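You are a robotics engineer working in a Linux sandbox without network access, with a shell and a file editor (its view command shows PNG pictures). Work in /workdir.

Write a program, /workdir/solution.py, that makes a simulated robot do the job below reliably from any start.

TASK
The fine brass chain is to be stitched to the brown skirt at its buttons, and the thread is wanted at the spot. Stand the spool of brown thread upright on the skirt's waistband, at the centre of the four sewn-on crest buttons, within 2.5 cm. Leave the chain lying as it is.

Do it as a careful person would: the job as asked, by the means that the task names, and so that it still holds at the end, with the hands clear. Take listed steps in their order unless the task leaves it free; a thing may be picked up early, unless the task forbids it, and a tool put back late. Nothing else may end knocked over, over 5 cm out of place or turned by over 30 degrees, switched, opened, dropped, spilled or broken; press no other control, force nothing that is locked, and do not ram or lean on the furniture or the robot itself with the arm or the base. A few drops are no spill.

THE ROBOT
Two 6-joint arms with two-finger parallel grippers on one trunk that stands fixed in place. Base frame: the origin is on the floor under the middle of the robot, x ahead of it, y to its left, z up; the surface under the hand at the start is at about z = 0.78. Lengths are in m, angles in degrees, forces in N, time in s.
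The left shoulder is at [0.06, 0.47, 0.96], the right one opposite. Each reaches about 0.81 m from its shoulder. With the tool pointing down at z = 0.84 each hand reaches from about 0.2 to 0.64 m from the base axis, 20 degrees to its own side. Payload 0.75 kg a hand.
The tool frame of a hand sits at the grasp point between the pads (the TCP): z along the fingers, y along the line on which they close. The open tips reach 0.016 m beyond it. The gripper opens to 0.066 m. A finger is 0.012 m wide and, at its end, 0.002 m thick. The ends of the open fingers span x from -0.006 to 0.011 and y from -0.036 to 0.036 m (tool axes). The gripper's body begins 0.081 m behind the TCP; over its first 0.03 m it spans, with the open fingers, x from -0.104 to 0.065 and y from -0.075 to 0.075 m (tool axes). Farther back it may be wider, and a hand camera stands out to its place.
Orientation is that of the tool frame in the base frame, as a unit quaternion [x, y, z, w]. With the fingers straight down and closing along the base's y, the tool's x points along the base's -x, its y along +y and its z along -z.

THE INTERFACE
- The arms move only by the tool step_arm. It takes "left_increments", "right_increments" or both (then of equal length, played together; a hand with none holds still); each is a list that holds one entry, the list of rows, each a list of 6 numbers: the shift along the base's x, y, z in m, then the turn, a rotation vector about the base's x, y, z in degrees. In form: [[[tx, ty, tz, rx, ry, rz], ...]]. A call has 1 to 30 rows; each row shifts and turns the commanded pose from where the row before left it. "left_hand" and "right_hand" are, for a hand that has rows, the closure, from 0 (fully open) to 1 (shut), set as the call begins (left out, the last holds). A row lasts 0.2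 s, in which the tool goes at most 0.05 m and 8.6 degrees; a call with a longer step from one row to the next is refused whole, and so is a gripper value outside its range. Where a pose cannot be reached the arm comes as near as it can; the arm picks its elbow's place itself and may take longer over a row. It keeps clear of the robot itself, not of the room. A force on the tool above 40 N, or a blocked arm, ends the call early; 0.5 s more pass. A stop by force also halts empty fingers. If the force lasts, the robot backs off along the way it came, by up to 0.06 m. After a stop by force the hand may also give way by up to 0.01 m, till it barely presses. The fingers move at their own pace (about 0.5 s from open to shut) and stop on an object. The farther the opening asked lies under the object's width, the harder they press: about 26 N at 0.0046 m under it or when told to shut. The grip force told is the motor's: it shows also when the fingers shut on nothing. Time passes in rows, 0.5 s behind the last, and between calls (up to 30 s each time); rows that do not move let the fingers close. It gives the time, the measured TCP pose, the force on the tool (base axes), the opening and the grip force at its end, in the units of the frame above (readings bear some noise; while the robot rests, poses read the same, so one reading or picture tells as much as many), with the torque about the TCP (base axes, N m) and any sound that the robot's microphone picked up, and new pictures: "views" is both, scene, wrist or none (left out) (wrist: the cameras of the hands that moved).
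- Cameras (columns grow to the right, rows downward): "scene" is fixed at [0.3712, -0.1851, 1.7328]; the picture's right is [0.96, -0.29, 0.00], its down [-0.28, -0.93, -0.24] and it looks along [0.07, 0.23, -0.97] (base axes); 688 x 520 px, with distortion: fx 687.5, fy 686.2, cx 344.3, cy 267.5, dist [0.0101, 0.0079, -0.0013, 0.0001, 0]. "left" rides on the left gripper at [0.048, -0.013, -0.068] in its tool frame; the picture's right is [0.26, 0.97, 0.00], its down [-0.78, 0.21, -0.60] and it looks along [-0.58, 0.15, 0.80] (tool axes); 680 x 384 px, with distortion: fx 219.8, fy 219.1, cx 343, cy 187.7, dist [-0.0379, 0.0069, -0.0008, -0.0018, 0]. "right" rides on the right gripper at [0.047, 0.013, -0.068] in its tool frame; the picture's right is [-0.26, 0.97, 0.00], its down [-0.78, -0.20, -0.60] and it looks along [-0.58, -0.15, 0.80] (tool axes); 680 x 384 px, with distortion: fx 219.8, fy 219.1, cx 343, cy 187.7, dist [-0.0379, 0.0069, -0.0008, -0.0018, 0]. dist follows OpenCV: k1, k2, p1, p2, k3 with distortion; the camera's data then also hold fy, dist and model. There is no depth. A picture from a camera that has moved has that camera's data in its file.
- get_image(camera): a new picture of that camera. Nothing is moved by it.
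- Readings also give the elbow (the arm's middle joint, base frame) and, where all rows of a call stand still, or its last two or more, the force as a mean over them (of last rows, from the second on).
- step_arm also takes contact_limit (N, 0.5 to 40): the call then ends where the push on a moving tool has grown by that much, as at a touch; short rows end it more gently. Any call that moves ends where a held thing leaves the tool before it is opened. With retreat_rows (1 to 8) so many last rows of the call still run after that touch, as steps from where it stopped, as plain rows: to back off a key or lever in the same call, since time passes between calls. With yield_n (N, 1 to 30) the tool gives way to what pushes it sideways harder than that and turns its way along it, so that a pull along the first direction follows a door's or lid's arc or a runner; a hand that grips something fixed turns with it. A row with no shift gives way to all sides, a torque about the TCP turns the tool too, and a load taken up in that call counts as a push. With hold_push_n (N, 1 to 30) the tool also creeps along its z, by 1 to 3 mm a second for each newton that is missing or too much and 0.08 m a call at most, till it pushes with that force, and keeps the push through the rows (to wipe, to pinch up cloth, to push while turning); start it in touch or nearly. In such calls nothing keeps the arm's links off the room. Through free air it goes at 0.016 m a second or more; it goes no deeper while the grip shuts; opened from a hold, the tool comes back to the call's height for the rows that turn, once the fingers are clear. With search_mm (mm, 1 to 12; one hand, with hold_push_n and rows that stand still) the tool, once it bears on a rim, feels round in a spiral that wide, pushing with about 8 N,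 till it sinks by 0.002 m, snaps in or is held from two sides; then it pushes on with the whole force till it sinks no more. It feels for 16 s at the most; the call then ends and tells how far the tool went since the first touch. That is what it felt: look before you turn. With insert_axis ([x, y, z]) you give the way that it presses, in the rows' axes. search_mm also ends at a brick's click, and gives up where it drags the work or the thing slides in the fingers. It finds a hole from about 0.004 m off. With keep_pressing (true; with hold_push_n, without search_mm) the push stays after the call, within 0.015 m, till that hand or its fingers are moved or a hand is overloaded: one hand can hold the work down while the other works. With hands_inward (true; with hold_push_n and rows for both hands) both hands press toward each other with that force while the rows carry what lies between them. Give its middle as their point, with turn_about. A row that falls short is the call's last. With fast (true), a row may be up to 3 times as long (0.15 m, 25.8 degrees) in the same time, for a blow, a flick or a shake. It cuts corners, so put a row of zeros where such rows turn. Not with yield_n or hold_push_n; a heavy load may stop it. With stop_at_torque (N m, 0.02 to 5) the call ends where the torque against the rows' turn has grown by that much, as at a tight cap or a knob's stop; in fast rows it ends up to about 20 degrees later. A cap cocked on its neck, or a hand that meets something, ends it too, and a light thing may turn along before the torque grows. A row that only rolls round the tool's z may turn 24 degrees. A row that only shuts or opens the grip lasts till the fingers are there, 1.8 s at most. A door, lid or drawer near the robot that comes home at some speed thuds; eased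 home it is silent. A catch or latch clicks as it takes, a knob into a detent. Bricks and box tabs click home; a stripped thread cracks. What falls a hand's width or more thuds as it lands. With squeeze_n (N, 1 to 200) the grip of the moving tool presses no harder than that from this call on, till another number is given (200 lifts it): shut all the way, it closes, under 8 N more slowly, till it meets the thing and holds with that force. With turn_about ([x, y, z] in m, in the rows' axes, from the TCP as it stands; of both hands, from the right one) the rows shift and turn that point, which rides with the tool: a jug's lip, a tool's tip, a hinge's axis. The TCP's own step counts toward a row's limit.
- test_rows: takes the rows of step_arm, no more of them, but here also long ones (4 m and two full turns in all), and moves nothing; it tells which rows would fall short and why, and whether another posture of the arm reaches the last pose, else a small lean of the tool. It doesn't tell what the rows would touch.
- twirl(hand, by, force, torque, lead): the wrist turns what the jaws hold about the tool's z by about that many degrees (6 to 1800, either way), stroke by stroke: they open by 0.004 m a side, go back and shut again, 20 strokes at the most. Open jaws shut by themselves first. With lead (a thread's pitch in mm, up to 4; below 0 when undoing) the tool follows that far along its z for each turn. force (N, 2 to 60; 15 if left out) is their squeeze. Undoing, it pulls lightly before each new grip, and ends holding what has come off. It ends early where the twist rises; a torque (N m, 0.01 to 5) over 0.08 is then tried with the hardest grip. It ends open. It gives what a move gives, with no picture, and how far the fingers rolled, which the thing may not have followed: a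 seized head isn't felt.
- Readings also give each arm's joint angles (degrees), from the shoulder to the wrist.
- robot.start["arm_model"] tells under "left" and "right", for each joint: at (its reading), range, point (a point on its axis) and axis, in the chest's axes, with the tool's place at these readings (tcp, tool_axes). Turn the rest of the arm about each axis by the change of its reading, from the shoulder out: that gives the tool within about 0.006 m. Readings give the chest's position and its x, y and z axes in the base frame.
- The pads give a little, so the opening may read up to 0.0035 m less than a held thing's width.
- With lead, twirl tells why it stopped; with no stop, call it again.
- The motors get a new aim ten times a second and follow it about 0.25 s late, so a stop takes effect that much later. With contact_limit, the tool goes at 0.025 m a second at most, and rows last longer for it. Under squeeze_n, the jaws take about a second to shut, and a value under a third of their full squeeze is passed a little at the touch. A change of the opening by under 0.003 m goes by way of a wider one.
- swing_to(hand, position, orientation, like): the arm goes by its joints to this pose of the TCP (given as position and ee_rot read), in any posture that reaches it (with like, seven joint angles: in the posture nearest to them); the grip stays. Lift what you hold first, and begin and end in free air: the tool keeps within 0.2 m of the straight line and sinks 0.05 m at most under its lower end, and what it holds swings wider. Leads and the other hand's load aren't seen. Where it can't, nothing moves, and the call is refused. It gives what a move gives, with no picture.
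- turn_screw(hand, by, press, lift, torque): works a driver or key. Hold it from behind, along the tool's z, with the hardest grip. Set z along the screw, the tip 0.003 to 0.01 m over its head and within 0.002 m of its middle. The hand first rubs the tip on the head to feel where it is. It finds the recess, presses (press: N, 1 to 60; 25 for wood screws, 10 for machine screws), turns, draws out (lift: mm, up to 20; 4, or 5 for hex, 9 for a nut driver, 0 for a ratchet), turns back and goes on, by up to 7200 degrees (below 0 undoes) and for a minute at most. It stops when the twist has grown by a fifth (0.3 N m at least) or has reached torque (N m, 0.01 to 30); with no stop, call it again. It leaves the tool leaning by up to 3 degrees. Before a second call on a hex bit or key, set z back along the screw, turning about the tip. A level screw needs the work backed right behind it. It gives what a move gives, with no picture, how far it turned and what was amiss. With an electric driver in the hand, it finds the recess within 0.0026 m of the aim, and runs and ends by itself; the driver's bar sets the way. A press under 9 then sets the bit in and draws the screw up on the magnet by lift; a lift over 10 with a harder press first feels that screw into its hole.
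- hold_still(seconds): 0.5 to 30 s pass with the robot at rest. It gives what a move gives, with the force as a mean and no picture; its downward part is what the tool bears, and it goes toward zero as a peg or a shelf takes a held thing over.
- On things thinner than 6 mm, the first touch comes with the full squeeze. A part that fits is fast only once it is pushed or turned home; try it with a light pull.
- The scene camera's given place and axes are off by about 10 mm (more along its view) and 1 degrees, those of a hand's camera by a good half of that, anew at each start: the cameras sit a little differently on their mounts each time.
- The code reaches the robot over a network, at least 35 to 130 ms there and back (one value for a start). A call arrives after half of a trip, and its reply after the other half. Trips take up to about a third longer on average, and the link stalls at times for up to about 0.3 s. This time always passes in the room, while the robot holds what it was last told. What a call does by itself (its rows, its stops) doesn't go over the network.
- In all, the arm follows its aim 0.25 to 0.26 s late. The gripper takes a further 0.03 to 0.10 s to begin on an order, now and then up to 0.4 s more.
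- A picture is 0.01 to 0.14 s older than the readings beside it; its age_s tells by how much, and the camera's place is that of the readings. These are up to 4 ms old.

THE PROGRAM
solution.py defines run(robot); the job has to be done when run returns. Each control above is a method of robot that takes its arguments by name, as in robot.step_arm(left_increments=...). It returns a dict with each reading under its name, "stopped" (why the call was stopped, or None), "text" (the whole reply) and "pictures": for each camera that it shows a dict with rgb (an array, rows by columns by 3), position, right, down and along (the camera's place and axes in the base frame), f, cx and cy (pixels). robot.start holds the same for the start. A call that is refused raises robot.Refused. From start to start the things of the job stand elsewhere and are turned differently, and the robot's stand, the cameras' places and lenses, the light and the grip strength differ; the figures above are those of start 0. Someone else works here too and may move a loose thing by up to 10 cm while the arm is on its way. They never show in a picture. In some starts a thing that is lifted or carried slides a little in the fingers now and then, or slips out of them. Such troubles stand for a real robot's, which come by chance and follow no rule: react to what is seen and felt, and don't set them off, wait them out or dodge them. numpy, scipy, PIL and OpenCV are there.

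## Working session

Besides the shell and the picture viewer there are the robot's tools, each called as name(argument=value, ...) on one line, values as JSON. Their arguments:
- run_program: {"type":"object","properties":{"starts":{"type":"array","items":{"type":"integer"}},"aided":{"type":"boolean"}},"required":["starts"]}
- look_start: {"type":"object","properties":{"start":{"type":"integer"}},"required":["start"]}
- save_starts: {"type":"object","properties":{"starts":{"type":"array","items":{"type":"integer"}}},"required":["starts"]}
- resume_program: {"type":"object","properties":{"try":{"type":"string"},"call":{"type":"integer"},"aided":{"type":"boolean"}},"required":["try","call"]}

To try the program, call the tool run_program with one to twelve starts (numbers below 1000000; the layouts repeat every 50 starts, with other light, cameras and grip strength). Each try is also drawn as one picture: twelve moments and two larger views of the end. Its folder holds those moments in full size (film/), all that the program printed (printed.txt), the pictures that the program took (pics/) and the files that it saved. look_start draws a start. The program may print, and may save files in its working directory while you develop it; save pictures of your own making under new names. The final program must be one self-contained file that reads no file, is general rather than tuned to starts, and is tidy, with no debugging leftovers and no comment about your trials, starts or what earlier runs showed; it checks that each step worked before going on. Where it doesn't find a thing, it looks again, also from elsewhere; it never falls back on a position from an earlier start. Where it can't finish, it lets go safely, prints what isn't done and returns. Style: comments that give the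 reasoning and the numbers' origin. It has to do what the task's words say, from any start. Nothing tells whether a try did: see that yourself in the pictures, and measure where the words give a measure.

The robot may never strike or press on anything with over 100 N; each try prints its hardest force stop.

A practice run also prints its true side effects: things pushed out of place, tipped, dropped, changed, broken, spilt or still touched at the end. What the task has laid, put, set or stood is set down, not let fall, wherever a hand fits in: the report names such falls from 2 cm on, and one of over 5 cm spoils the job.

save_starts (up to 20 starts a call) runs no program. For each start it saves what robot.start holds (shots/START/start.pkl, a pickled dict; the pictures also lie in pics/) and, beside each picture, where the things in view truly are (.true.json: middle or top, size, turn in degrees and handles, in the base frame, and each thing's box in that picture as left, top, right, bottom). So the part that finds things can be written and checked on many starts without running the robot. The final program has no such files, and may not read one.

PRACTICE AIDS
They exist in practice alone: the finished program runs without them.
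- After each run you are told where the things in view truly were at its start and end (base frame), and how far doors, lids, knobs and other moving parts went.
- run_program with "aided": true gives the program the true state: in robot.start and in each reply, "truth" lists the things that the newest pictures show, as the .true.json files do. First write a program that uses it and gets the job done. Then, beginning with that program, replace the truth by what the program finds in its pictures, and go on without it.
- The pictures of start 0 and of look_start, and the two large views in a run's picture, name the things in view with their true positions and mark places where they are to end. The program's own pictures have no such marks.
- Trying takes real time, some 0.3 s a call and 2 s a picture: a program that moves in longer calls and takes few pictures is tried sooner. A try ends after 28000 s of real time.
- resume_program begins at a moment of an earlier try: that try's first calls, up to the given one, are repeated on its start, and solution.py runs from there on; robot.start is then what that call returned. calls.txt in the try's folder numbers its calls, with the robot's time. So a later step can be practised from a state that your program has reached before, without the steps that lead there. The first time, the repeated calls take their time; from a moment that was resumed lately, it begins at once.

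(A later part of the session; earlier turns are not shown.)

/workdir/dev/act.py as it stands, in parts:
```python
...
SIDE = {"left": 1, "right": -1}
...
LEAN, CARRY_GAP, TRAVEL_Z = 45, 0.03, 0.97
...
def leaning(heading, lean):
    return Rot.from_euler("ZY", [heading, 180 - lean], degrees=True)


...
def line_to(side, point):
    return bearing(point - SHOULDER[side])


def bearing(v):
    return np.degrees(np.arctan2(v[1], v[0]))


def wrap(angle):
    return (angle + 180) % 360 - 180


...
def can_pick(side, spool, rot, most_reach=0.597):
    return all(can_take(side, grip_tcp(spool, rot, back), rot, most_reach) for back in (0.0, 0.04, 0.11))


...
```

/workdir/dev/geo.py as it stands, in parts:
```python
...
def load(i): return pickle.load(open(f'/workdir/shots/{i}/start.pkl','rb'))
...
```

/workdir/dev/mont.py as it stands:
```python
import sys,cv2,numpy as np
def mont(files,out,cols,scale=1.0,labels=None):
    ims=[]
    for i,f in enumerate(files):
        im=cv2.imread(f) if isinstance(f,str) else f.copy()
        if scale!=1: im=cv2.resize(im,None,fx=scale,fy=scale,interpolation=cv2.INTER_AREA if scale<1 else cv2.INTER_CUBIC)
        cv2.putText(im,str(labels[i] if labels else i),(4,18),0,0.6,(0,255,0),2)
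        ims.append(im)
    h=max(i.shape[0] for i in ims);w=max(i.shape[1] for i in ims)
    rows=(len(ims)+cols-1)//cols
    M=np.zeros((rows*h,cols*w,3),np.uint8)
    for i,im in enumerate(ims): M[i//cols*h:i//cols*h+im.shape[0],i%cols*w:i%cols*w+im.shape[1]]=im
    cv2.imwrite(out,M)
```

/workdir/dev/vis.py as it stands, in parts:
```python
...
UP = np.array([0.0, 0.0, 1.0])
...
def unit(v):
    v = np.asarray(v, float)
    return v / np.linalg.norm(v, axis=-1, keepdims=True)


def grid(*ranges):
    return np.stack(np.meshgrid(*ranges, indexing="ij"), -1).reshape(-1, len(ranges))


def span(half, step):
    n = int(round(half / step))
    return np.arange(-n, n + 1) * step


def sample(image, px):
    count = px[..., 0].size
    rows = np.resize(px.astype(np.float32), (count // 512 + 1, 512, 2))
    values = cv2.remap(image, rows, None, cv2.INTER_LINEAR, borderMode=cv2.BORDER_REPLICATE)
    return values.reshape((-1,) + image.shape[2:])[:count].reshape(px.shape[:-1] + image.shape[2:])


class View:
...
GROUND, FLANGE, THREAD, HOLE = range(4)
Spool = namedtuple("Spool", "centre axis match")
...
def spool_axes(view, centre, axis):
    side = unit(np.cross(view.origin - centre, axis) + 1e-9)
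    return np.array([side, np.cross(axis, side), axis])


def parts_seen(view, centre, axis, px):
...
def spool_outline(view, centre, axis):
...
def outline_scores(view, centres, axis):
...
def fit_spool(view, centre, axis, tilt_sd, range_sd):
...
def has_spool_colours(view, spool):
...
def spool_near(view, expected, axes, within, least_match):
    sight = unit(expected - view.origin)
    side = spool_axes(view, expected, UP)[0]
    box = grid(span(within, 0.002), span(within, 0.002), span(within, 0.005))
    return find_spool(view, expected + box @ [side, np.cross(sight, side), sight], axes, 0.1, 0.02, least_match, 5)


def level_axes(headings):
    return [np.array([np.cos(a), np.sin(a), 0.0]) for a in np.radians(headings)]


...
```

```bash
cd /workdir/dev; sed -n 420,480p act.py; cat rec.py; cat nt.sh mkscen.py; ./nt.sh 009_start17 "^leg" | head -80
```

```text
            raise Trouble("neither hand reaches the lying spool")
        _, side, heading, lean, by_ends = min(options)
        NOTE("stand up", side, heading, lean, by_ends)
        arm = self.arms[side]
        self.pick_up(arm, spool, heading, lean)
        self.top = None
        if by_ends:
            arm.swing(handover(side), 0, 0)
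            return self.set_on_table(arm)
        view = arm.look()
        has_top = shows_hole(view, self.held_spool(arm, view))
        across = np.copysign(90, wrap(heading - line_to(side, spool.centre)))
        NOTE("hole", has_top, across)
        arm.swing(handover(side), across, LEAN)
        if has_top:
            arm.swing(handover(side), across, -35)
        else:
            self.top = level_axes([heading_of(arm.rot)])[0]
        self.set_on_table(arm)

    def let_go_safely(self):
        for arm in self.arms.values():
            if arm.holding():
                self.set_on_table(arm)
            elif arm.tcp[2] < 0.86 or arm.shut:
                self.withdraw(arm)

    def run(self):
        reachable = True
        for _ in range(10):
            try:
                self.let_go_safely()
                spool = self.survey()
                away = np.linalg.norm(level(spool.centre - self.buttons.mean(0)))
                NOTE("survey", spool.centre.round(3), spool.axis.round(2), round(spool.match, 2), self.buttons.mean(0).round(3), self.spot.round(3), round(away, 4))
                if stands(spool) and away < 0.019:
                    print(f"Done: the spool stands {1000 * away:.0f} mm from the centre of the buttons.")
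                    return
                if not stands(spool):
                    self.stand_up(spool)
                elif reachable and can_pick("right", spool, leaning(easy_heading("right", spool.centre), LEAN), 0.6):
                    self.place_on_band(spool)
                else:
                    self.bring_within_reach(spool)
                reachable = True
            except (Trouble, self.robot.Refused) as trouble:
                print(f"Looking again, because {trouble}.")
                reachable = not isinstance(trouble, OutOfReach)
        print("Not done")


def run(robot):
    Job(robot).run()


# ---- practice recorder (not part of the final program)
import pickle as _pickle
_real_run = run
_notes = []
class _Rec:
    def __init__(s, r):
        s._r, s.start, s.Refused, s.log = r, r.start, r.Refused, [("start", {}, r.start)]
    def __getattr__(s, n):
        f = getattr(s._r, n)
        def g(**k):
            rep = f(**k); s.log.append((n, k, rep))
            if rep.get('stopped') or 'out of reach' in rep.get('text', ''):
                NOTE("STOP", rep.get('stopped'), [l for l in rep['text'].split('\n') if 'reach' in l])
            return rep
        return g
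def NOTE(*a):
    rep = _r.log[-1][2]
    t = [(t['centre'], t['tilt']) for t in rep.get('truth', []) if t['name'] == 'thread spool']
    _notes.append(" ".join(map(str, (len(_r.log) - 1,) + a + tuple(t))))
def run(robot):
    global _r
    _r = _Rec(robot)
    try:
        _real_run(_r)
    finally:
        _pickle.dump(_r.log, open("log.pkl", "wb"))
        open("notes.txt", "w").write("\n".join(_notes) + "\n")
#!/bin/bash
# notes of a run, short
sed 's/np.float64//g;s/array//g;s/  */ /g' /workdir/runs/$1/notes.txt | grep -v -E "${2:-^NOPE}" | cut -c1-${3:-170}
import sys,geo
# start: (x, y, tilt axis heading relative to the hand's heading (0 roll, 90 pitch), tilt angle)
S=eval(sys.argv[1])
T={tuple([t for t in geo.truth(i%50) if t['name']=='thread spool'][0]['centre'][:2]):v for i,v in S.items()}
print(f'''

_SCEN = {T}
def _real_run(robot):
    c = [t for t in robot.start["truth"] if t["name"] == "thread spool"][0]["centre"]
    x, y, h, a = _SCEN[min(_SCEN, key=lambda k: abs(k[0] - c[0]) + abs(k[1] - c[1]))]
    job = Job(robot); arm = job.arms["right"]
    for _ in range(3):
        try:
            job.let_go_safely()
            spool = job.survey()
            job.pick_up(arm, spool, easy_heading("right", spool.centre), 45)
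            break
        except Trouble:
            pass
    arm.carry(np.array([x, y, 0]))
    h = np.radians(heading_of(arm.aim_rot) + h)
    if a:
        arm.shift(np.array([0, 0, -0.002 - 0.7 * (arm.aim[2] - arm.tcp[2])]), Rot.from_rotvec(a * np.array([np.cos(h), np.sin(h), 0]), degrees=True))
        arm.grip(0.0)
    else:
        job.set_on_table(arm)
    NOTE("SCENARIO READY")
    job.run()
''')
3 table 184250 [(([ 0.341, -0.025, 0.804]), ([ 0., -0., 1.]), (0.87))] ([0.343, -0.039, 0.801], 0)
4 calib right [0.0064 0.0018 0.0053] 0.9583333333333334 ([0.343, -0.039, 0.801], 0)
7 pick [ 0.339 -0.038 0.793] [0.01 0.05 1. ] 0.89 miss [21.3 -2.3 72.6] ([0.343, -0.039, 0.801], 0)
15 table 4347 [(([ 0.426, -0.076, 0.803]), ([ 0., -0., 1.]), (0.74)), None] ([0.429, -0.089, 0.801], 0)
18 pick [ 0.426 -0.088 0.794] [0.03 0.05 1. ] 0.92 miss [17.9 -6.9 73.7] ([0.429, -0.089, 0.801], 0)
20 pick [ 0.423 -0.09 0.798] [0.02 0. 1. ] 0.68 miss [-8. 0.7 35.9] ([0.429, -0.089, 0.801], 0)
22 pick [ 0.424 -0.088 0.798] [0.03 0.02 1. ] 0.85 miss [-0.1 0.3 1.7] ([0.429, -0.089, 0.801], 0)
26 held [ 0.0078 -0.0002 0.0094] [-0.73 0.01 -0.68] 0.61 0.0231 ([0.425, -0.093, 0.831], 2)
27 leg [ 0.4716 -0.0829 0.8483] 0.009 ([0.477, -0.085, 0.84], 1)
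28 leg [ 0.5218 -0.0761 0.8381] -0.001 ([0.526, -0.078, 0.83], 1)
30 SCENARIO READY ([0.524, -0.09, 0.797], 90)
36 table 6555 [None, (([ 0.519, -0.08 , 0.796]), ([ 0.53, 0.83, -0.16]), (0.54))] ([0.524, -0.09, 0.797], 90)
36 survey [ 0.519 -0.08 0.796] [ 0.53 0.83 -0.16] 0.54 [ 0.637 -0.098 0.788] [0.006 0. 0. ] 0.1189 ([0.524, -0.09, 0.797], 90)
36 stand up right 57.28434912955928 45 False ([0.524, -0.09, 0.797], 90)
39 pick [ 0.52 -0.09 0.792] [ 0.6 0.8 -0.05] 0.84 miss [10.4 -9.9 74.5] ([0.524, -0.09, 0.797], 90)
47 table 7491 [None, (([ 0.519, -0.08 , 0.796]), ([ 0.53, 0.84, -0.14]), (0.56))] ([0.524, -0.09, 0.797], 90)
47 survey [ 0.519 -0.08 0.796] [ 0.53 0.84 -0.14] 0.56 [ 0.637 -0.098 0.788] [0.006 0. 0. ] 0.1189 ([0.524, -0.09, 0.797], 90)
47 stand up right 57.7177922438033 45 False ([0.524, -0.09, 0.797], 90)
50 pick [ 0.52 -0.09 0.792] [ 0.6 0.8 -0.05] 0.87 miss [11.9 -9.1 74.5] ([0.524, -0.09, 0.797], 90)
52 pick [ 0.52 -0.088 0.793] [ 0.61 0.79 -0.03] 0.73 miss [-8.8 1.2 38.9] ([0.524, -0.09, 0.797], 90)
60 table 6926 [None, (([ 0.519, -0.081, 0.796]), ([ 0.54, 0.83, -0.14]), (0.54))] ([0.524, -0.09, 0.797], 90)
60 survey [ 0.519 -0.081 0.796] [ 0.54 0.83 -0.14] 0.54 [ 0.637 -0.098 0.788] [0.006 0. 0. ] 0.1193 ([0.524, -0.09, 0.797], 90)
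60 stand up right 57.06033471418289 45 False ([0.524, -0.09, 0.797], 90)
63 pick [ 0.52 -0.09 0.792] [ 0.6 0.8 -0.05] 0.76 miss [ 9.4 -7.9 73.2] ([0.524, -0.09, 0.797], 90)
71 table 7604 [None, (([ 0.519, -0.08 , 0.796]), ([ 0.53, 0.84, -0.12]), (0.61))] ([0.524, -0.09, 0.797], 90)
71 survey [ 0.519 -0.08 0.796] [ 0.53 0.84 -0.12] 0.61 [ 0.637 -0.098 0.788] [0.006 0. 0. ] 0.1189 ([0.524, -0.09, 0.797], 90)
71 stand up right 57.47558067238935 45 False ([0.524, -0.09, 0.797], 90)
74 pick [ 0.52 -0.09 0.792] [ 0.6 0.8 -0.05] 0.81 miss [ 9.9 -8.5 71.9] ([0.524, -0.09, 0.797], 90)
76 pick [ 0.52 -0.089 0.793] [ 0.61 0.79 -0.02] 0.7 miss [-7.2 0.9 41.4] ([0.524, -0.09, 0.797], 90)
78 pick [ 0.52 -0.087 0.793] [ 0.61 0.79 -0.03] 0.84 miss [-3. 1.1 0.5] ([0.524, -0.09, 0.797], 90)
83 held [ 0.0067 -0.0024 0.0087] [-0.79 -0.09 0.61] 0.46 0.0155 ([0.522, -0.094, 0.824], 97)
84 held [ 0.007 -0.0013 0.008 ] [-0.8 -0.03 0.59] 0.64 0.0155 ([0.522, -0.094, 0.824], 97)
84 hole True 90.0 ([0.522, -0.094, 0.824], 97)
85 leg [ 0.4673 -0.091 0.8342] 0.002 ([0.472, -0.092, 0.828], 100)
86 leg [ 0.4178 -0.0958 0.8405] 0.008 ([0.422, -0.096, 0.836], 101)
87 leg [ 0.3647 -0.0978 0.8334] 0.001 ([0.367, -0.097, 0.829], 101)
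88 leg [ 0.3608 -0.1005 0.8196] -0.014 ([0.364, -0.104, 0.813], 75)
89 leg [ 0.3612 -0.102 0.8255] -0.008 ([0.366, -0.11, 0.819], 48)
90 leg [ 0.3591 -0.1007 0.8425] 0.009 ([0.367, -0.112, 0.838], 21)
96 down [11. 6.6 4.8 2.4 0.8 0.6] ([0.368, -0.111, 0.804], 21)
106 table 10347 [(([ 0.36 , -0.095, 0.803]), ([ 0., -0., 1.]), (0.82)), None] ([0.363, -0.109, 0.801], 0)
106 survey [ 0.36 -0.095 0.803] [ 0. -0. 1.] 0.82 [ 0.637 -0.098 0.788] [0.006 0. 0. ] 0.277 ([0.363, -0.109, 0.801], 0)
109 pick [ 0.359 -0.108 0.793] [0.02 0.05 1. ] 0.9 miss [18.2 -3.2 77.2] ([0.363, -0.109, 0.801], 0)
111 pick [ 0.357 -0.109 0.797] [0.03 0.05 1. ] 0.72 miss [-7.9 -0.3 37. ] ([0.363, -0.109, 0.801], 0)
113 pick [ 0.357 -0.108 0.797] [0.04 0.04 1. ] 0.79 miss [-1.5 0.8 0.4] ([0.363, -0.109, 0.801], 0)
117 held [ 0.0049 -0.0005 0.0079] [-0.75 0. -0.67] 0.69 0.0227 ([0.36, -0.111, 0.83], 2)
119 leg [ 0.4389 -0.1135 0.8433] 0.008 ([0.444, -0.114, 0.838], 0)
120 leg [ 0.5234 -0.1188 0.8328] -0.002 ([0.527, -0.121, 0.829], 3)
121 leg [ 0.6065 -0.126 0.8332] -0.002 ([0.609, -0.13, 0.826], 2)
122 buttons [0.92 1. 0.5 0.79] 0.114 ([0.61, -0.13, 0.826], 2)
122 held [ 0.0057 -0.0007 0.0063] [-0.71 -0.01 -0.7 ] 0.6 0.0221 ([0.61, -0.13, 0.826], 2)
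122 place [ 34.4 20.9 -20.5] turn [-0. -0. 0.] band [-0.2 0.4 -0.6] 0.0 ([0.61, -0.13, 0.826], 2)
124 buttons [0.54 1. 0.67 0.62] 0.102 ([0.646, -0.11, 0.829], 2)
124 held [ 0.0059 -0.0001 0.0063] [-0.71 0. -0.7 ] 0.64 0.0221 ([0.646, -0.11, 0.829], 2)
124 place [ -0.5 1.7 -23. ] turn [-0. 0. 0.] band [-0.6 1.7 -0.5] 0.0 ([0.646, -0.11, 0.829], 2)
126 buttons [0.79 1. 0.71 0.62] 0.107 ([0.645, -0.108, 0.819], 2)
126 held [ 0.0054 -0.0003 0.0061] [-0.71 0. -0.7 ] 0.58 0.0221 ([0.645, -0.108, 0.819], 2)
126 place [ -0.2 0.3 -13.1] turn [-0. 0. 0.] band [-0.6 1.3 -0.6] 0.0 ([0.645, -0.108, 0.819], 2)
132 down [ 9.1 5.9 3. 0.1 -0.5 -0.7] ([0.647, -0.107, 0.805], 2)
142 table 10789 [(([ 0.646, -0.1 , 0.803]), ([ 0., -0., 1.]), (1.0)), None] ([0.651, -0.109, 0.805], 0)
142 survey [ 0.646 -0.1 0.803] [ 0. -0. 1.] 1.0 [ 0.637 -0.098 0.788] [0.006 0. 0. ] 0.0099 ([0.651, -0.109, 0.805], 0)
```

```bash
cd /workdir; ls; ls dev; ls -d */ | head; cat dev/pics.py dev/trace.py
```

```text
dev
pics
runs
shots
solution.py
start0
act.py
act_v1.py
col.py
col2.py
core.py
dbg.py
fing.py
geo.py
lag.py
m0.png
m12.png
m6.png
mkscen.py
mkset.py
mont.py
nt.sh
pics.py
rec.py
set.pkl
shape.py
t1.py
t2.py
tc.py
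tips.py
tl.py
trace.py
ts.py
tw.py
tw_vis.pkl
tw_vis2.pkl
vis.py
vis2.py
z.png
z2.png
z3.png
dev/
pics/
runs/
shots/
start0/
import sys,pickle
from mont import *
ims=[];lab=[]
for a in sys.argv[1:]:
    run,ks=a.split(':');L=pickle.load(open(f'/workdir/runs/{run}/log.pkl','rb'))
    for k in ks.split(','):
        for c,p in L[int(k)][2]['pictures'].items(): ims.append(p['rgb'][...,::-1]);lab.append(run+' '+k)
mont(ims,'/workdir/dev/z.png',2,1 if len(ims)<=4 else .75,lab)
import pickle,sys,numpy as np
L=pickle.load(open(f'/workdir/runs/{sys.argv[1]}/log.pkl','rb'))
a,b=(int(sys.argv[2]),int(sys.argv[3])) if len(sys.argv)>3 else (0,999)
for i,(n,k,r) in enumerate(L):
    if not a<=i<=b: continue
    side='left' if ('left_increments' in k or k.get('camera')=='left') else 'right'
    if n=='get_image':
        print(i,'pic',k['camera']);continue
    rows=k.get(side+'_increments');d=(np.sum(rows[0],0)[:3]*1e3).round().astype(int) if rows else ''
    T=r.get('truth',[])
    print(i,side[0],d,k.get(side+'_hand',''),r.get(side+'_position'),'Fz',r[side+'_force'][2],'w',r[side+'_grip_width'],[(t['centre'],t['tilt']) for t in T if t['name']=='thread spool'],[t['centre'][:2] for t in T if t['name']=='gathered skirt'],r['stopped'] or '')
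```

```bash
cd /workdir/dev; python pics.py 009_start17:39,41,52,54 && python trace.py 009_start17 36 56
```

```text
36 pic scene
37 r [115 106 -60]  [0.4116, -0.1984, 0.9712] Fz -5.0 w 0.066 [([0.524, -0.09, 0.797], 90)] [[0.742, -0.105]] 
38 r [ 62  48 -86]  [0.4733, -0.1485, 0.8902] Fz 5.1 w 0.066 [([0.524, -0.09, 0.797], 90)] [[0.742, -0.105]] 
39 r [0 0 0]  [0.4733, -0.1487, 0.8896] Fz 5.6 w 0.066 [([0.524, -0.09, 0.797], 90)] [[0.742, -0.105]] 
40 r [ 32  34 -60]  [0.5021, -0.1184, 0.8233] Fz 6.9 w 0.066 [([0.524, -0.09, 0.797], 90)] [[0.742, -0.105]] 
41 r [0 0 0]  [0.5029, -0.118, 0.8233] Fz 4.9 w 0.066 [([0.524, -0.09, 0.797], 90)] [[0.742, -0.105]] 
42 r [ 0  0 45]  [0.5003, -0.1201, 0.8462] Fz -8.1 w 0.066 [([0.524, -0.09, 0.797], 90)] [[0.742, -0.105]] 
43 r [ 0  0 22]  [0.5015, -0.1195, 0.8679] Fz -8.5 w 0.066 [([0.524, -0.09, 0.797], 90)] [[0.742, -0.105]] 
44 r [0 0 0] 0.0 [0.5017, -0.1191, 0.8689] Fz -7.4 w 0.066 [([0.524, -0.09, 0.797], 90)] [[0.742, -0.105]] 
45 r [-97 -77  79]  [0.4091, -0.1938, 0.9589] Fz -6.5 w 0.066 [([0.524, -0.09, 0.797], 90)] [[0.742, -0.105]] 
46 r [-112 -111   60]  [0.3011, -0.3004, 1.0292] Fz 1.9 w 0.066 [([0.524, -0.09, 0.797], 90)] [[0.742, -0.105]] 
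47 pic scene
48 r [116 106 -60]  [0.414, -0.2007, 0.9715] Fz -3.8 w 0.066 [([0.524, -0.09, 0.797], 90)] [[0.742, -0.105]] 
49 r [ 62  48 -86]  [0.4755, -0.1491, 0.8909] Fz 4.7 w 0.066 [([0.524, -0.09, 0.797], 90)] [[0.742, -0.105]] 
50 r [0 0 0]  [0.4754, -0.149, 0.8901] Fz 6.1 w 0.066 [([0.524, -0.09, 0.797], 90)] [[0.742, -0.105]] 
51 r [ 30  34 -61]  [0.5033, -0.1187, 0.8236] Fz 7.4 w 0.066 [([0.524, -0.09, 0.797], 90)] [[0.742, -0.105]] 
52 r [0 0 0]  [0.5036, -0.1184, 0.8235] Fz 6.5 w 0.066 [([0.524, -0.09, 0.797], 90)] [[0.742, -0.105]] 
53 r [ 16  30 -21]  [0.5189, -0.0899, 0.801] Fz 6.5 w 0.066 [([0.524, -0.09, 0.797], 90)] [[0.742, -0.105]] 
54 r [0 0 0]  [0.5196, -0.0893, 0.801] Fz 6.7 w 0.066 [([0.524, -0.09, 0.797], 90)] [[0.742, -0.105]] 
55 r [ 0  0 45]  [0.5164, -0.0924, 0.822] Fz -8.0 w 0.066 [([0.524, -0.09, 0.797], 90)] [[0.742, -0.105]] 
56 r [ 0  0 24]  [0.5175, -0.0909, 0.8459] Fz -9.2 w 0.066 [([0.524, -0.09, 0.797], 90)] [[0.742, -0.105]] 
```

View /workdir/dev/z.png

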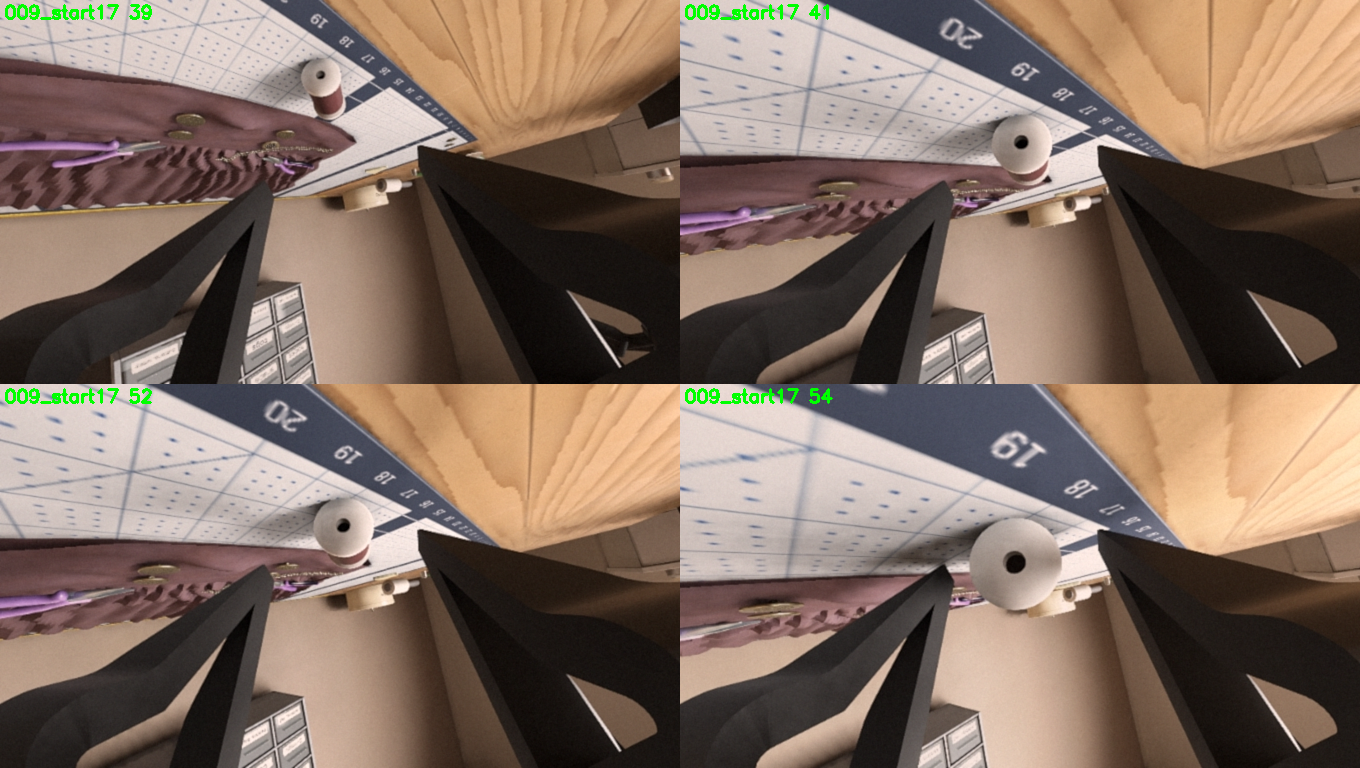

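```bash
cd /workdir/dev; cat dbg.py; cat > d17.py <<'E'
import pickle,numpy as np
import vis
from vis import *
L=pickle.load(open('/workdir/runs/009_start17/log.pkl','rb'))
off=np.array([0.0064,0.0018,0.0053])
for k,c,a,w in [(41,[0.52,-0.09,0.792],[0.6,0.8,-0.05],0.025),(54,[0.52,-0.088,0.793],[.61,.79,-.03],0.012),(65,[0.52,-0.09,0.792],[0.6,0.8,-0.05],0.025)]:
    r=L[k][2]; rot=Rot.from_quat(r['right_ee_rot'])
    v=View(r['pictures']['right'],rot.apply(off))
    of=vis.fit_spool
    def f(view,*x):
        s=of(view,*x)
        if s: 
            px = spool_outline(view, s.centre, s.axis)[1]
            px = grid(*(np.linspace(low, high, 40) for low, high in zip(px.min(0), px.max(0))))
            part = parts_seen(view, s.centre, s.axis, px)
            white, brass = sample(view.white, px), sample(view.brass, px)
            fl,th=part==FLANGE,part==THREAD
            print(k,s.centre.round(3),s.axis.round(2),round(s.match,2),has_spool_colours(view,s),'light',np.percentile(white[fl],90).round(2),'share',(th.sum()/(part!=GROUND).sum()).round(2),np.median(white[th]).round(2) if th.any() else None)
        else: print(k,None)
        return s
    vis.fit_spool=f
    print(spool_near(v,np.array(c),[unit(a)],w,0.45))
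    vis.fit_spool=of
E
python d17.py
```

```text
import pickle,sys,numpy as np,re,vis as V,cv2
from scipy.spatial.transform import Rotation as Rot
from mont import *
ims=[];lab=[]
for a in sys.argv[1:]:
    run,ks=a.split(':');d=f'/workdir/runs/{run}';L=pickle.load(open(d+'/log.pkl','rb'));off={}
    for l in open(d+'/notes.txt'):
        m=re.match(r'\d+ calib (\w+) \[(.*?)\]',l)
        if m: off[m[1]]=np.array(m[2].split(),float)
    for k in map(int,ks.split(',')):
        r=L[k][2];(c,p),=r['pictures'].items();t=[t for t in r['truth'] if t['name']=='thread spool'][0]
        v=V.View(p,Rot.from_quat(r[c+'_ee_rot']).apply(off[c]))
        axes=V.level_axes([t['yaw']+90]) if t['tilt']>60 else [V.UP]
        fits=[];real=V.has_spool_colours
        def spy(view,f):
            ok=real(view,f);fits.append((f,ok));return ok
        V.has_spool_colours=spy
        V.spool_near(v,np.array(t['centre']),axes,0.025,0.0);V.has_spool_colours=real
        for f,ok in fits: print(run,k,((f.centre-t['centre'])*1e3).round(),f.axis.round(2),round(f.match,2),ok)
        f=max(fits,key=lambda f:f[0].match)[0]
        px=V.spool_outline(v,f.centre,f.axis)[1];c0=(px.mean(0)-60).astype(int).clip(0)
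        im=cv2.resize(np.ascontiguousarray(p['rgb'][c0[1]:c0[1]+120,c0[0]:c0[0]+120,::-1]),None,fx=4,fy=4,interpolation=cv2.INTER_CUBIC)
        for q in px: cv2.circle(im,tuple(((q-c0+.5)*4).astype(int).tolist()),1,(0,255,0),-1)
        ims.append(im);lab.append(run+' '+str(k))
        g=V.grid(*(np.linspace(low, high, 40) for low, high in zip(px.min(0), px.max(0))));part=V.parts_seen(v,f.centre,f.axis,g)
        for n,q in (('flange',1),('thread',2)):
            if (part==q).any(): print('   ',n,(part==q).sum(),np.percentile(V.sample(v.white,g)[part==q],[50,70]).round(2),np.median(V.sample(v.red,g)[part==q]).round(2))
mont(ims,'/workdir/dev/z.png',3,1,lab)
41 [ 0.503 -0.075  0.814] [ 0.56  0.83 -0.03] 0.4 True light 0.94 share 0.0 None
41 [ 0.518 -0.089  0.806] [ 0.59  0.81 -0.05] 0.17 True light 0.92 share 0.0 None
41 [ 0.503 -0.078  0.813] [ 0.61  0.79 -0.08] 0.33 True light 0.94 share 0.0 0.67
41 [ 0.501 -0.089  0.814] [ 0.65  0.76 -0.03] 0.2 True light 0.94 share 0.01 0.75
41 [ 0.504 -0.076  0.814] [ 0.6   0.8  -0.03] 0.35 True light 0.94 share 0.0 0.81
None
54 [ 0.51  -0.084  0.796] [ 0.61  0.79 -0.05] 0.17 True light 0.95 share 0.0 None
54 [ 0.518 -0.075  0.797] [ 0.61  0.79 -0.03] 0.28 True light 0.95 share 0.0 None
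54 [ 0.509 -0.095  0.795] [ 0.62  0.79 -0.02] 0.17 True light 0.91 share 0.0 None
54 [ 0.524 -0.1    0.781] [ 0.62  0.78 -0.04] 0.13 True light 0.91 share 0.06 0.69
54 [ 0.508 -0.085  0.796] [ 0.62  0.79 -0.03] 0.14 True light 0.95 share 0.0 None
None
65 [ 0.505 -0.076  0.815] [ 0.59  0.81 -0.05] 0.31 True light 0.9 share 0.0 None
65 [ 0.506 -0.077  0.815] [ 0.6   0.8  -0.07] 0.24 True light 0.9 share 0.0 None
65 [ 0.502 -0.088  0.819] [ 0.59  0.8  -0.05] 0.22 True light 0.9 share 0.0 None
65 [ 0.496 -0.083  0.816] [0.56 0.83 0.01] 0.33 True light 0.9 share 0.01 0.61
65 [ 0.518 -0.089  0.809] [ 0.6   0.8  -0.05] 0.18 True light 0.88 share 0.0 None
None
```

```bash
cd /workdir/dev; cat > d17b.py <<'E'
import pickle,numpy as np,time
import vis
from vis import *
L=pickle.load(open('/workdir/runs/009_start17/log.pkl','rb'))
off=np.array([0.0064,0.0018,0.0053])
for k,c,a,w in [(41,[0.52,-0.09,0.792],[0.6,0.8,-0.05],0.025),(54,[0.52,-0.088,0.793],[.61,.79,-.03],0.012),(65,[0.52,-0.09,0.792],[0.6,0.8,-0.05],0.025)]:
    r=L[k][2]; rot=Rot.from_quat(r['right_ee_rot'])
    v=View(r['pictures']['right'],rot.apply(off))
    c=np.array(c);a=unit(a)
    s=fit_spool(v,c,a,0.1,0.02); print(k,'direct',s)
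    s=fit_spool(v,s.centre,a,0.1,0.02); print(k,'direct2',s)
    print(' score at fit',outline_scores(v,s.centre[None],a), outline_scores(v,s.centre[None],s.axis))
    sight = unit(c - v.origin); side = spool_axes(v, c, UP)[0]
    box = grid(span(w, 0.002), span(w, 0.002), span(w, 0.005))
    C=c+box@[side,np.cross(sight,side),sight]
    sc=outline_scores(v,C,a)
    for i in range(25):
        j=sc.argmax(); t=time.time(); f=fit_spool(v,C[j],a,0.1,0.02)
        print('  ',i,round(sc[j],2),((C[j]-s.centre)*1e3).round(),f and round(f.match,2),round(time.time()-t,2))
        sc[np.linalg.norm(C-C[j],axis=1)<0.006]=-1
        if f and f.match>0.6: break
E
python d17b.py; cat mkset.py tw.py
```

```text
41 direct Spool(centre=array([ 0.51982409, -0.08859646,  0.79274433]), axis=array([ 0.60895796,  0.79285294, -0.02354597]), match=np.float64(0.7142857142857143))
41 direct2 Spool(centre=array([ 0.51980339, -0.0885831 ,  0.79272345]), axis=array([ 0.60907723,  0.79276541, -0.02340796]), match=np.float64(0.7142857142857143))
 score at fit [0.54297262] [0.54100686]
   0 0.66 [-16.  14.  20.] 0.4 0.03
   1 0.55 [-5. -5. 14.] 0.17 0.03
   2 0.55 [-21.   5.  21.] 0.33 0.04
   3 0.54 [-19.  -3.  23.] 0.2 0.04
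   4 0.51 [-11.  23.  19.] 0.35 0.04
   5 0.5 [-24. -10.  13.] 0.25 0.04
   6 0.49 [-15.   8.  23.] 0.34 0.03
   7 0.48 [-11. -12.  15.] 0.27 0.04
   8 0.48 [ 5.  8. -2.] 0.73 0.03
54 direct Spool(centre=array([ 0.52063422, -0.08751907,  0.79307131]), axis=array([ 0.60669537,  0.79444316, -0.02794259]), match=np.float64(0.7777777777777778))
54 direct2 Spool(centre=array([ 0.52063824, -0.08754682,  0.79308497]), axis=array([ 0.60747901,  0.79386712, -0.02728077]), match=np.float64(0.8055555555555556))
 score at fit [0.43648112] [0.45325187]
   0 0.49 [-9.  8.  2.] 0.17 0.04
   1 0.44 [-1. 14.  4.] 0.28 0.03
   2 0.43 [-10.  -6.  -0.] 0.17 0.03
   3 0.41 [  2. -12. -11.] 0.13 0.04
   4 0.41 [-16.   0.   4.] 0.14 0.03
   5 0.4 [-10.   1.   3.] 0.19 0.03
   6 0.39 [14.  1.  2.] 0.12 0.03
   7 0.37 [-15.   1.  13.] 0.14 0.03
   8 0.37 [-11.   3.   9.] 0.22 0.03
   9 0.37 [-12.   2.  -3.] 0.23 0.04
   10 0.37 [  1.   8. -14.] 0.06 0.03
   11 0.35 [11. -2.  7.] 0.07 0.04
   12 0.35 [ 4. -4.  2.] 0.21 0.03
   13 0.35 [-13.  -6. -10.] 0.09 0.04
   14 0.34 [-4.  1. -6.] 0.18 0.03
   15 0.34 [  2. -16.   4.] 0.12 0.04
   16 0.34 [-1.  8.  5.] 0.19 0.03
   17 0.34 [-2.  1. -0.] 0.8 0.02
65 direct Spool(centre=array([ 0.52012292, -0.08844238,  0.79293005]), axis=array([ 0.60560024,  0.79542516, -0.0233916 ]), match=np.float64(0.75))
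65 direct2 Spool(centre=array([ 0.52024589, -0.08828455,  0.79288532]), axis=array([ 0.60480931,  0.79604275, -0.02283934]), match=np.float64(0.75))
 score at fit [0.57362348] [0.56948358]
   0 0.64 [-14.  13.  22.] 0.31 0.04
   1 0.58 [-19.   4.  23.] 0.24 0.03
   2 0.55 [-19.  -3.  25.] 0.22 0.04
   3 0.52 [-26.   2.  23.] 0.33 0.04
   4 0.5 [-3. -6. 16.] 0.18 0.04
   5 0.49 [11. 15. -4.] 0.75 0.03
import pickle,glob,os,re,numpy as np
from scipy.spatial.transform import Rotation as Rot
S=[]
for d in sorted(glob.glob('/workdir/runs/*')):
    if not os.path.exists(d+'/notes.txt') or os.path.basename(d)<'005': continue
    L=pickle.load(open(d+'/log.pkl','rb'));off={}
    for l in open(d+'/notes.txt'):
        m=re.match(r'\d+ calib (\w+) \[(.*?)\]',l)
        if m: off[m[1]]=np.array(m[2].split(),float)
    for i,(n,k,r) in enumerate(L):
        t=[t for t in r.get('truth',[]) if t['name']=='thread spool']
        if i==0 or not t: continue
        for c,p in (r.get('pictures') or {}).items():
            e=dict(run=os.path.basename(d),i=i,cam=c,pic=p,truth=t[0])
            if c!='scene':
                if c not in off: continue
                rot=Rot.from_quat(r[c+'_ee_rot']);e.update(off=rot.apply(off[c]),tcp=np.array(r[c+'_position']),rot=rot,held=r[c+'_grip_width']<0.05)
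            S.append(e)
pickle.dump(S,open('set.pkl','wb'));print(len(S),sum(e['cam']=='scene' for e in S));print(S[0]['truth'])
import pickle,sys,importlib,numpy as np,time
from multiprocessing import Pool
V=importlib.import_module(sys.argv[1])
S=[e for e in pickle.load(open('set.pkl','rb')) if e['cam']!='scene' and e['truth']['tilt']<20 and np.linalg.norm(e['tcp']-e['truth']['centre'])<0.13]
S=[e for e in S if e['run']!='006_start11' or e['i']<70 or e['i'] in (132,)]
def f(e):
    v=V.View(e['pic'],e['off']);c=np.array(e['truth']['centre'])+[0,0,0.002]
    s=V.spool_near(v,c,[V.UP],0.025,0.2)
    return s
if __name__=='__main__':
    cv2=V.cv2;cv2.setNumThreads(1)
    with Pool(2) as p: R=p.map(f,S)
    pickle.dump(R,open(f'tw_{sys.argv[1]}.pkl','wb'))
    last=None
    for e,s in zip(S,R):
        if e['run']!=last: print('\n'+e['run'][4:],end=': ');last=e['run']
        if s is None: print(f"{e['i']}:--",end=' ')
        else:
            d=((s.centre-e['truth']['centre'])*1e3).round().astype(int)
            print(f"{'h' if e['held'] else ''}{s.match*100:.0f}({d[0]},{d[1]},{d[2]})",end=' ')
    for h in (0,1):
        m=[s.match if s else 0 for e,s in zip(S,R) if e['held']==h];print('\nheld',h,np.percentile(m,[0,10,50,90]).round(2))
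```

```bash
cd /workdir; ls shots | tr '\n' ' '; ls runs | tr '\n' ' '; cat dev/geo.py dev/mont.py; cd dev; python - <<'E'
import pickle,cv2
from mont import *
ims=[];lab=[]
for s in (0,4,9,13,21,27):
    st=pickle.load(open(f'/workdir/shots/{s}/start.pkl','rb'))
    ims.append(st['pictures']['scene']['rgb'][...,::-1]);lab.append(str(s))
mont(ims,'z.png',3,0.8,lab)
E
```

```text
0 1 10 11 12 13 14 15 16 17 18 19 2 20 21 22 23 24 25 26 27 28 29 3 4 5 6 7 8 9 003_start5 004_start0 004_start1 004_start10 004_start12 005_start2 005_start3 005_start4 005_start6 006_start11 006_start13 006_start14 006_start15 006_start3 006_start7 006_start8 006_start9 007_start16 007_start17 007_start18 007_start19 008_start16 008_start17 008_start18 008_start19 009_start16 009_start17 009_start18 009_start19 010_start16 011_start16 012_start16 import numpy as np,cv2,pickle,json
def load(i): return pickle.load(open(f'/workdir/shots/{i}/start.pkl','rb'))
def truth(i):
    out=[]
    for c in ('scene','left','right'):
        for t in json.load(open(f'/workdir/shots/{i}/pics/000_{c}.true.json'))['things']:
            if not any(o['name']==t['name'] and o['centre']==t['centre'] for o in out): out.append(t)
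    return out
def project(p,P):
    P=np.asarray(P,float); R=np.array([p['right'],p['down'],p['along']])
    q=(P-p['position'])@R.T
    x=q[...,0]/q[...,2];y=q[...,1]/q[...,2]
    k1,k2,p1,p2,k3=p['dist'];r2=x*x+y*y
    f=1+k1*r2+k2*r2*r2+k3*r2**3
    xd=x*f+2*p1*x*y+p2*(r2+2*x*x);yd=y*f+p1*(r2+2*y*y)+2*p2*x*y
    return np.stack([p['f']*xd+p['cx'],p['fy']*yd+p['cy']],-1)
def ortho(p,x0,x1,y0,y1,z,res):
    xs=np.arange(x1,x0,-res);ys=np.arange(y1,y0,-res)
    X,Y=np.meshgrid(xs,ys,indexing='ij')
    uv=project(p,np.stack([X,Y,np.full_like(X,z)],-1)).astype(np.float32)
    return cv2.remap(p['rgb'],uv[...,0],uv[...,1],cv2.INTER_CUBIC)
import sys,cv2,numpy as np
def mont(files,out,cols,scale=1.0,labels=None):
    ims=[]
    for i,f in enumerate(files):
        im=cv2.imread(f) if isinstance(f,str) else f.copy()
        if scale!=1: im=cv2.resize(im,None,fx=scale,fy=scale,interpolation=cv2.INTER_AREA if scale<1 else cv2.INTER_CUBIC)
        cv2.putText(im,str(labels[i] if labels else i),(4,18),0,0.6,(0,255,0),2)
        ims.append(im)
    h=max(i.shape[0] for i in ims);w=max(i.shape[1] for i in ims)
    rows=(len(ims)+cols-1)//cols
    M=np.zeros((rows*h,cols*w,3),np.uint8)
    for i,im in enumerate(ims): M[i//cols*h:i//cols*h+im.shape[0],i%cols*w:i%cols*w+im.shape[1]]=im
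    cv2.imwrite(out,M)
```

View /workdir/dev/z.png

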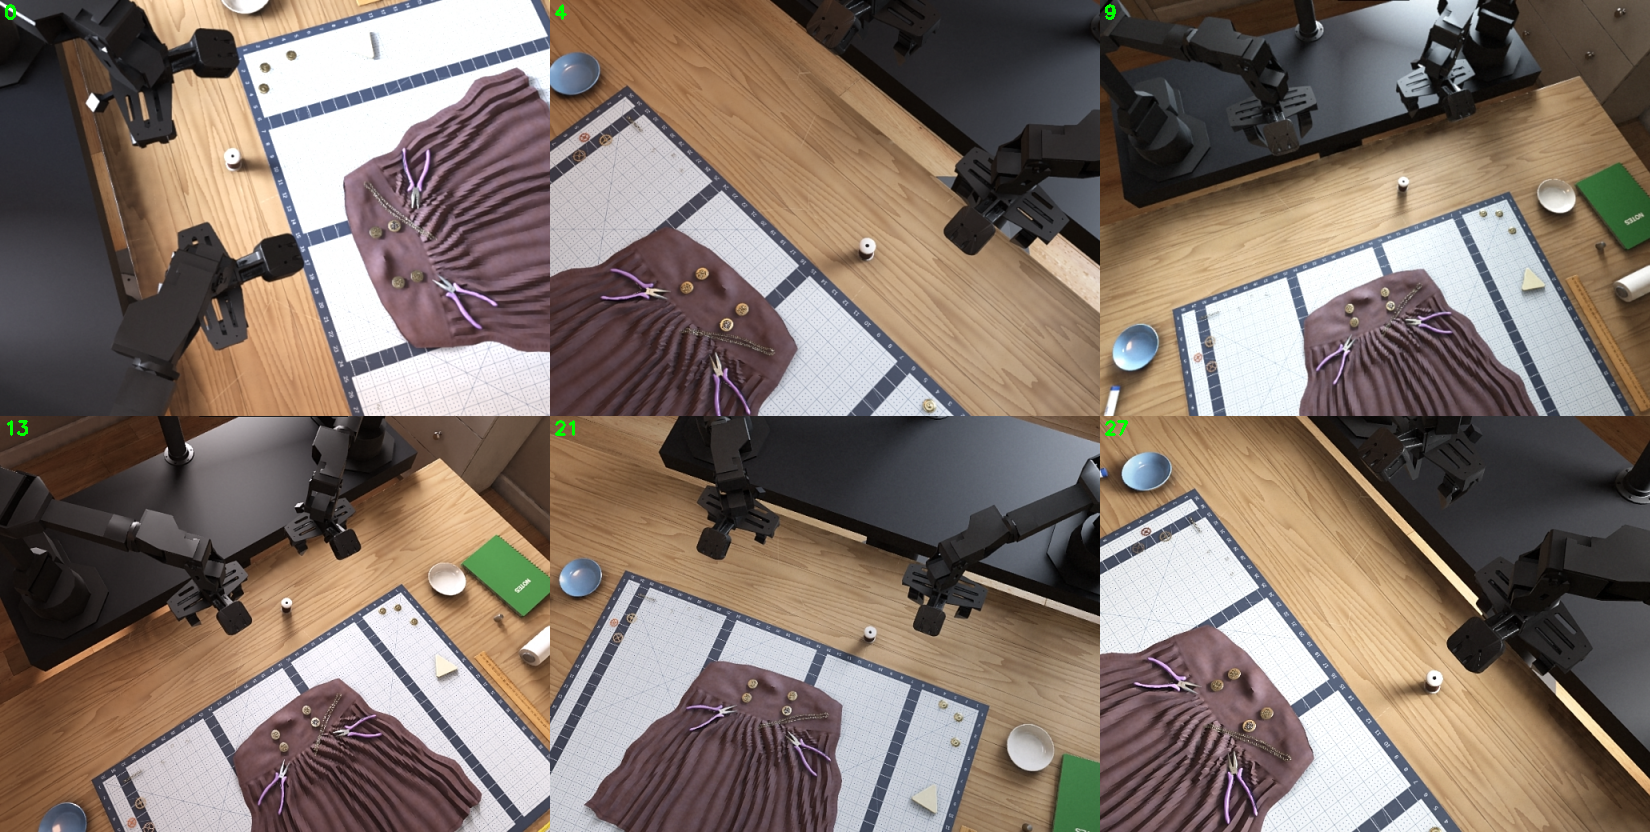

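```bash
cd /workdir/dev; cat vis.py act.py > core.py; python - <<'E'
import geo,numpy as np
st=geo.load(0)
for j in st['arm_model']['right']['joints'] if isinstance(st['arm_model']['right'],dict) and 'joints' in st['arm_model']['right'] else [st['arm_model']['right']]: print(j)
from core import *
def opts(spool,askews):
    o=[]
    for side, quarter, askew in itertools.product(SIDE, range(4), askews):
        heading, by_ends = bearing(spool.axis) + 90 * quarter + askew, quarter % 2 == 1
        for lean in (0, 25, LEAN) if by_ends else (LEAN,):
            if abs(wrap(heading - line_to(side, spool.centre))) < 115 and can_pick(side, spool, leaning(heading, lean), 0.585):
                o.append((by_ends,abs(askew)))
    return min(o) if o else None
for ask in [(0,-9,9,-18,18),(0,-9,9,-18,18,-27,27)]:
  print(ask)
  for x,y in [(0.25,0),(0.3,0.1),(0.4,0),(0.5,0),(0.55,-0.05),(0.6,-0.08),(0.64,-0.107),(0.64,-0.157),(0.69,-0.157),(0.68,-0.09),(0.72,-0.15),(0.5,0.1),(0.6,0.0)]:
    print((x,y),' '.join('--' if (o:=opts(Spool(np.array([x,y,0.796]),a,1),ask)) is None else ('e' if o[0] else 'a')+str(o[1]//9) for a in level_axes(range(0,180,10))))
E
```

```text
{'at': [52.67, 21.22, 0.0, 77.41, 0.1, 82.08, 52.56], 'range': [[-175.0, 175.0], [-104.0, 70.0], [0.0, 0.0], [2.0, 178.0], [-175.0, 175.0], [-105.0, 126.0], [-175.0, 175.0]], 'point': [[0.06, -0.47, -0.0481], [0.06, -0.47, 0.0], [0.06, -0.47, 0.0], [0.1595, -0.3395, 0.2581], [0.2794, -0.1823, 0.2281], [0.3394, -0.1037, 0.2131], [0.3384, -0.1046, 0.1084]], 'axis': [[0.0, 0.0, 1.0], [-0.7952, 0.6064, 0.0], [0.0, 0.0, 0.0], [-0.7952, 0.6064, 0.0], [0.5995, 0.7862, -0.1499], [-0.795, 0.6066, 0.0017], [-0.0088, -0.0087, -0.9999]], 'slides': [False, False, False, False, False, False, False], 'tcp': [0.3377, -0.1054, 0.0134],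 'tool_axes': [[-1.0, -0.0008, 0.008], [-0.0009, 1.0, -0.0087], [-0.008, -0.0087, -0.9999]]}
(0, -9, 9, -18, 18)
(0.25, 0) a2 a1 a0 a0 a0 a0 a0 a0 a1 a2 a1 a0 a0 a0 a0 a0 a0 a1
(0.3, 0.1) a2 a1 a0 a0 a0 a0 a0 a0 a0 a0 a0 a0 a0 a0 a1 a2 e0 e0
(0.4, 0) a0 a0 a0 a0 a0 a0 a0 a0 a0 a0 a0 a0 a0 a0 a0 a0 a0 a0
(0.5, 0) a0 a0 a0 a0 a0 a1 a0 a0 a0 a0 a0 a0 a0 a1 a0 a0 a0 a0
(0.55, -0.05) a0 a0 a0 a0 a0 a0 a0 a0 a0 a0 a1 a1 a0 a0 a0 a0 a1 a0
(0.6, -0.08) a0 a0 a0 a0 a0 a0 a0 a0 a0 a1 a2 e0 e0 e0 e0 a2 a1 a0
(0.64, -0.107) a0 a0 a0 a0 a0 a0 a0 a0 a1 a2 e0 e0 e0 e0 e0 e0 a2 a1
(0.64, -0.157) a0 a0 a0 a0 a0 a0 a0 a0 a0 a1 e0 e0 e0 e0 a2 a1 a0 a0
(0.69, -0.157) a0 a0 a0 a0 a0 a0 a1 a2 e1 e0 e0 e0 e0 e0 e0 e1 a2 a1
(0.68, -0.09) -- -- -- -- -- -- -- -- -- -- -- -- -- -- -- -- -- --
(0.72, -0.15) -- -- -- -- -- -- -- -- -- -- -- -- -- -- -- -- -- --
(0.5, 0.1) a0 a0 a0 a0 a0 a0 a0 a0 a0 a0 a0 a0 a0 a1 a2 a1 a0 a0
(0.6, 0.0) -- a2 a1 a0 a0 a0 a0 a1 e2 -- e2 a1 a0 a0 a0 a0 a1 a2
(0, -9, 9, -18, 18, -27, 27)
(0.25, 0) a2 a1 a0 a0 a0 a0 a0 a0 a1 a2 a1 a0 a0 a0 a0 a0 a0 a1
(0.3, 0.1) a2 a1 a0 a0 a0 a0 a0 a0 a0 a0 a0 a0 a0 a0 a1 a2 a3 a3
(0.4, 0) a0 a0 a0 a0 a0 a0 a0 a0 a0 a0 a0 a0 a0 a0 a0 a0 a0 a0
(0.5, 0) a0 a0 a0 a0 a0 a1 a0 a0 a0 a0 a0 a0 a0 a1 a0 a0 a0 a0
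(0.55, -0.05) a0 a0 a0 a0 a0 a0 a0 a0 a0 a0 a1 a1 a0 a0 a0 a0 a1 a0
(0.6, -0.08) a0 a0 a0 a0 a0 a0 a0 a0 a0 a1 a2 a3 e0 e0 a3 a2 a1 a0
(0.64, -0.107) a0 a0 a0 a0 a0 a0 a0 a0 a1 a2 a3 e0 e0 e0 e0 a3 a2 a1
(0.64, -0.157) a0 a0 a0 a0 a0 a0 a0 a0 a0 a1 a3 e0 e0 a3 a2 a1 a0 a0
(0.69, -0.157) a0 a0 a0 a0 a0 a0 a1 a2 a3 e0 e0 e0 e0 e0 e0 a3 a2 a1
(0.68, -0.09) -- -- -- -- -- -- -- -- -- -- -- -- -- -- -- -- -- --
(0.72, -0.15) -- -- -- -- -- -- -- -- -- -- -- -- -- -- -- -- -- --
(0.5, 0.1) a0 a0 a0 a0 a0 a0 a0 a0 a0 a0 a0 a0 a0 a1 a2 a1 a0 a0
(0.6, 0.0) a3 a2 a1 a0 a0 a0 a0 a1 a3 e3 a3 a1 a0 a0 a0 a0 a1 a2
```

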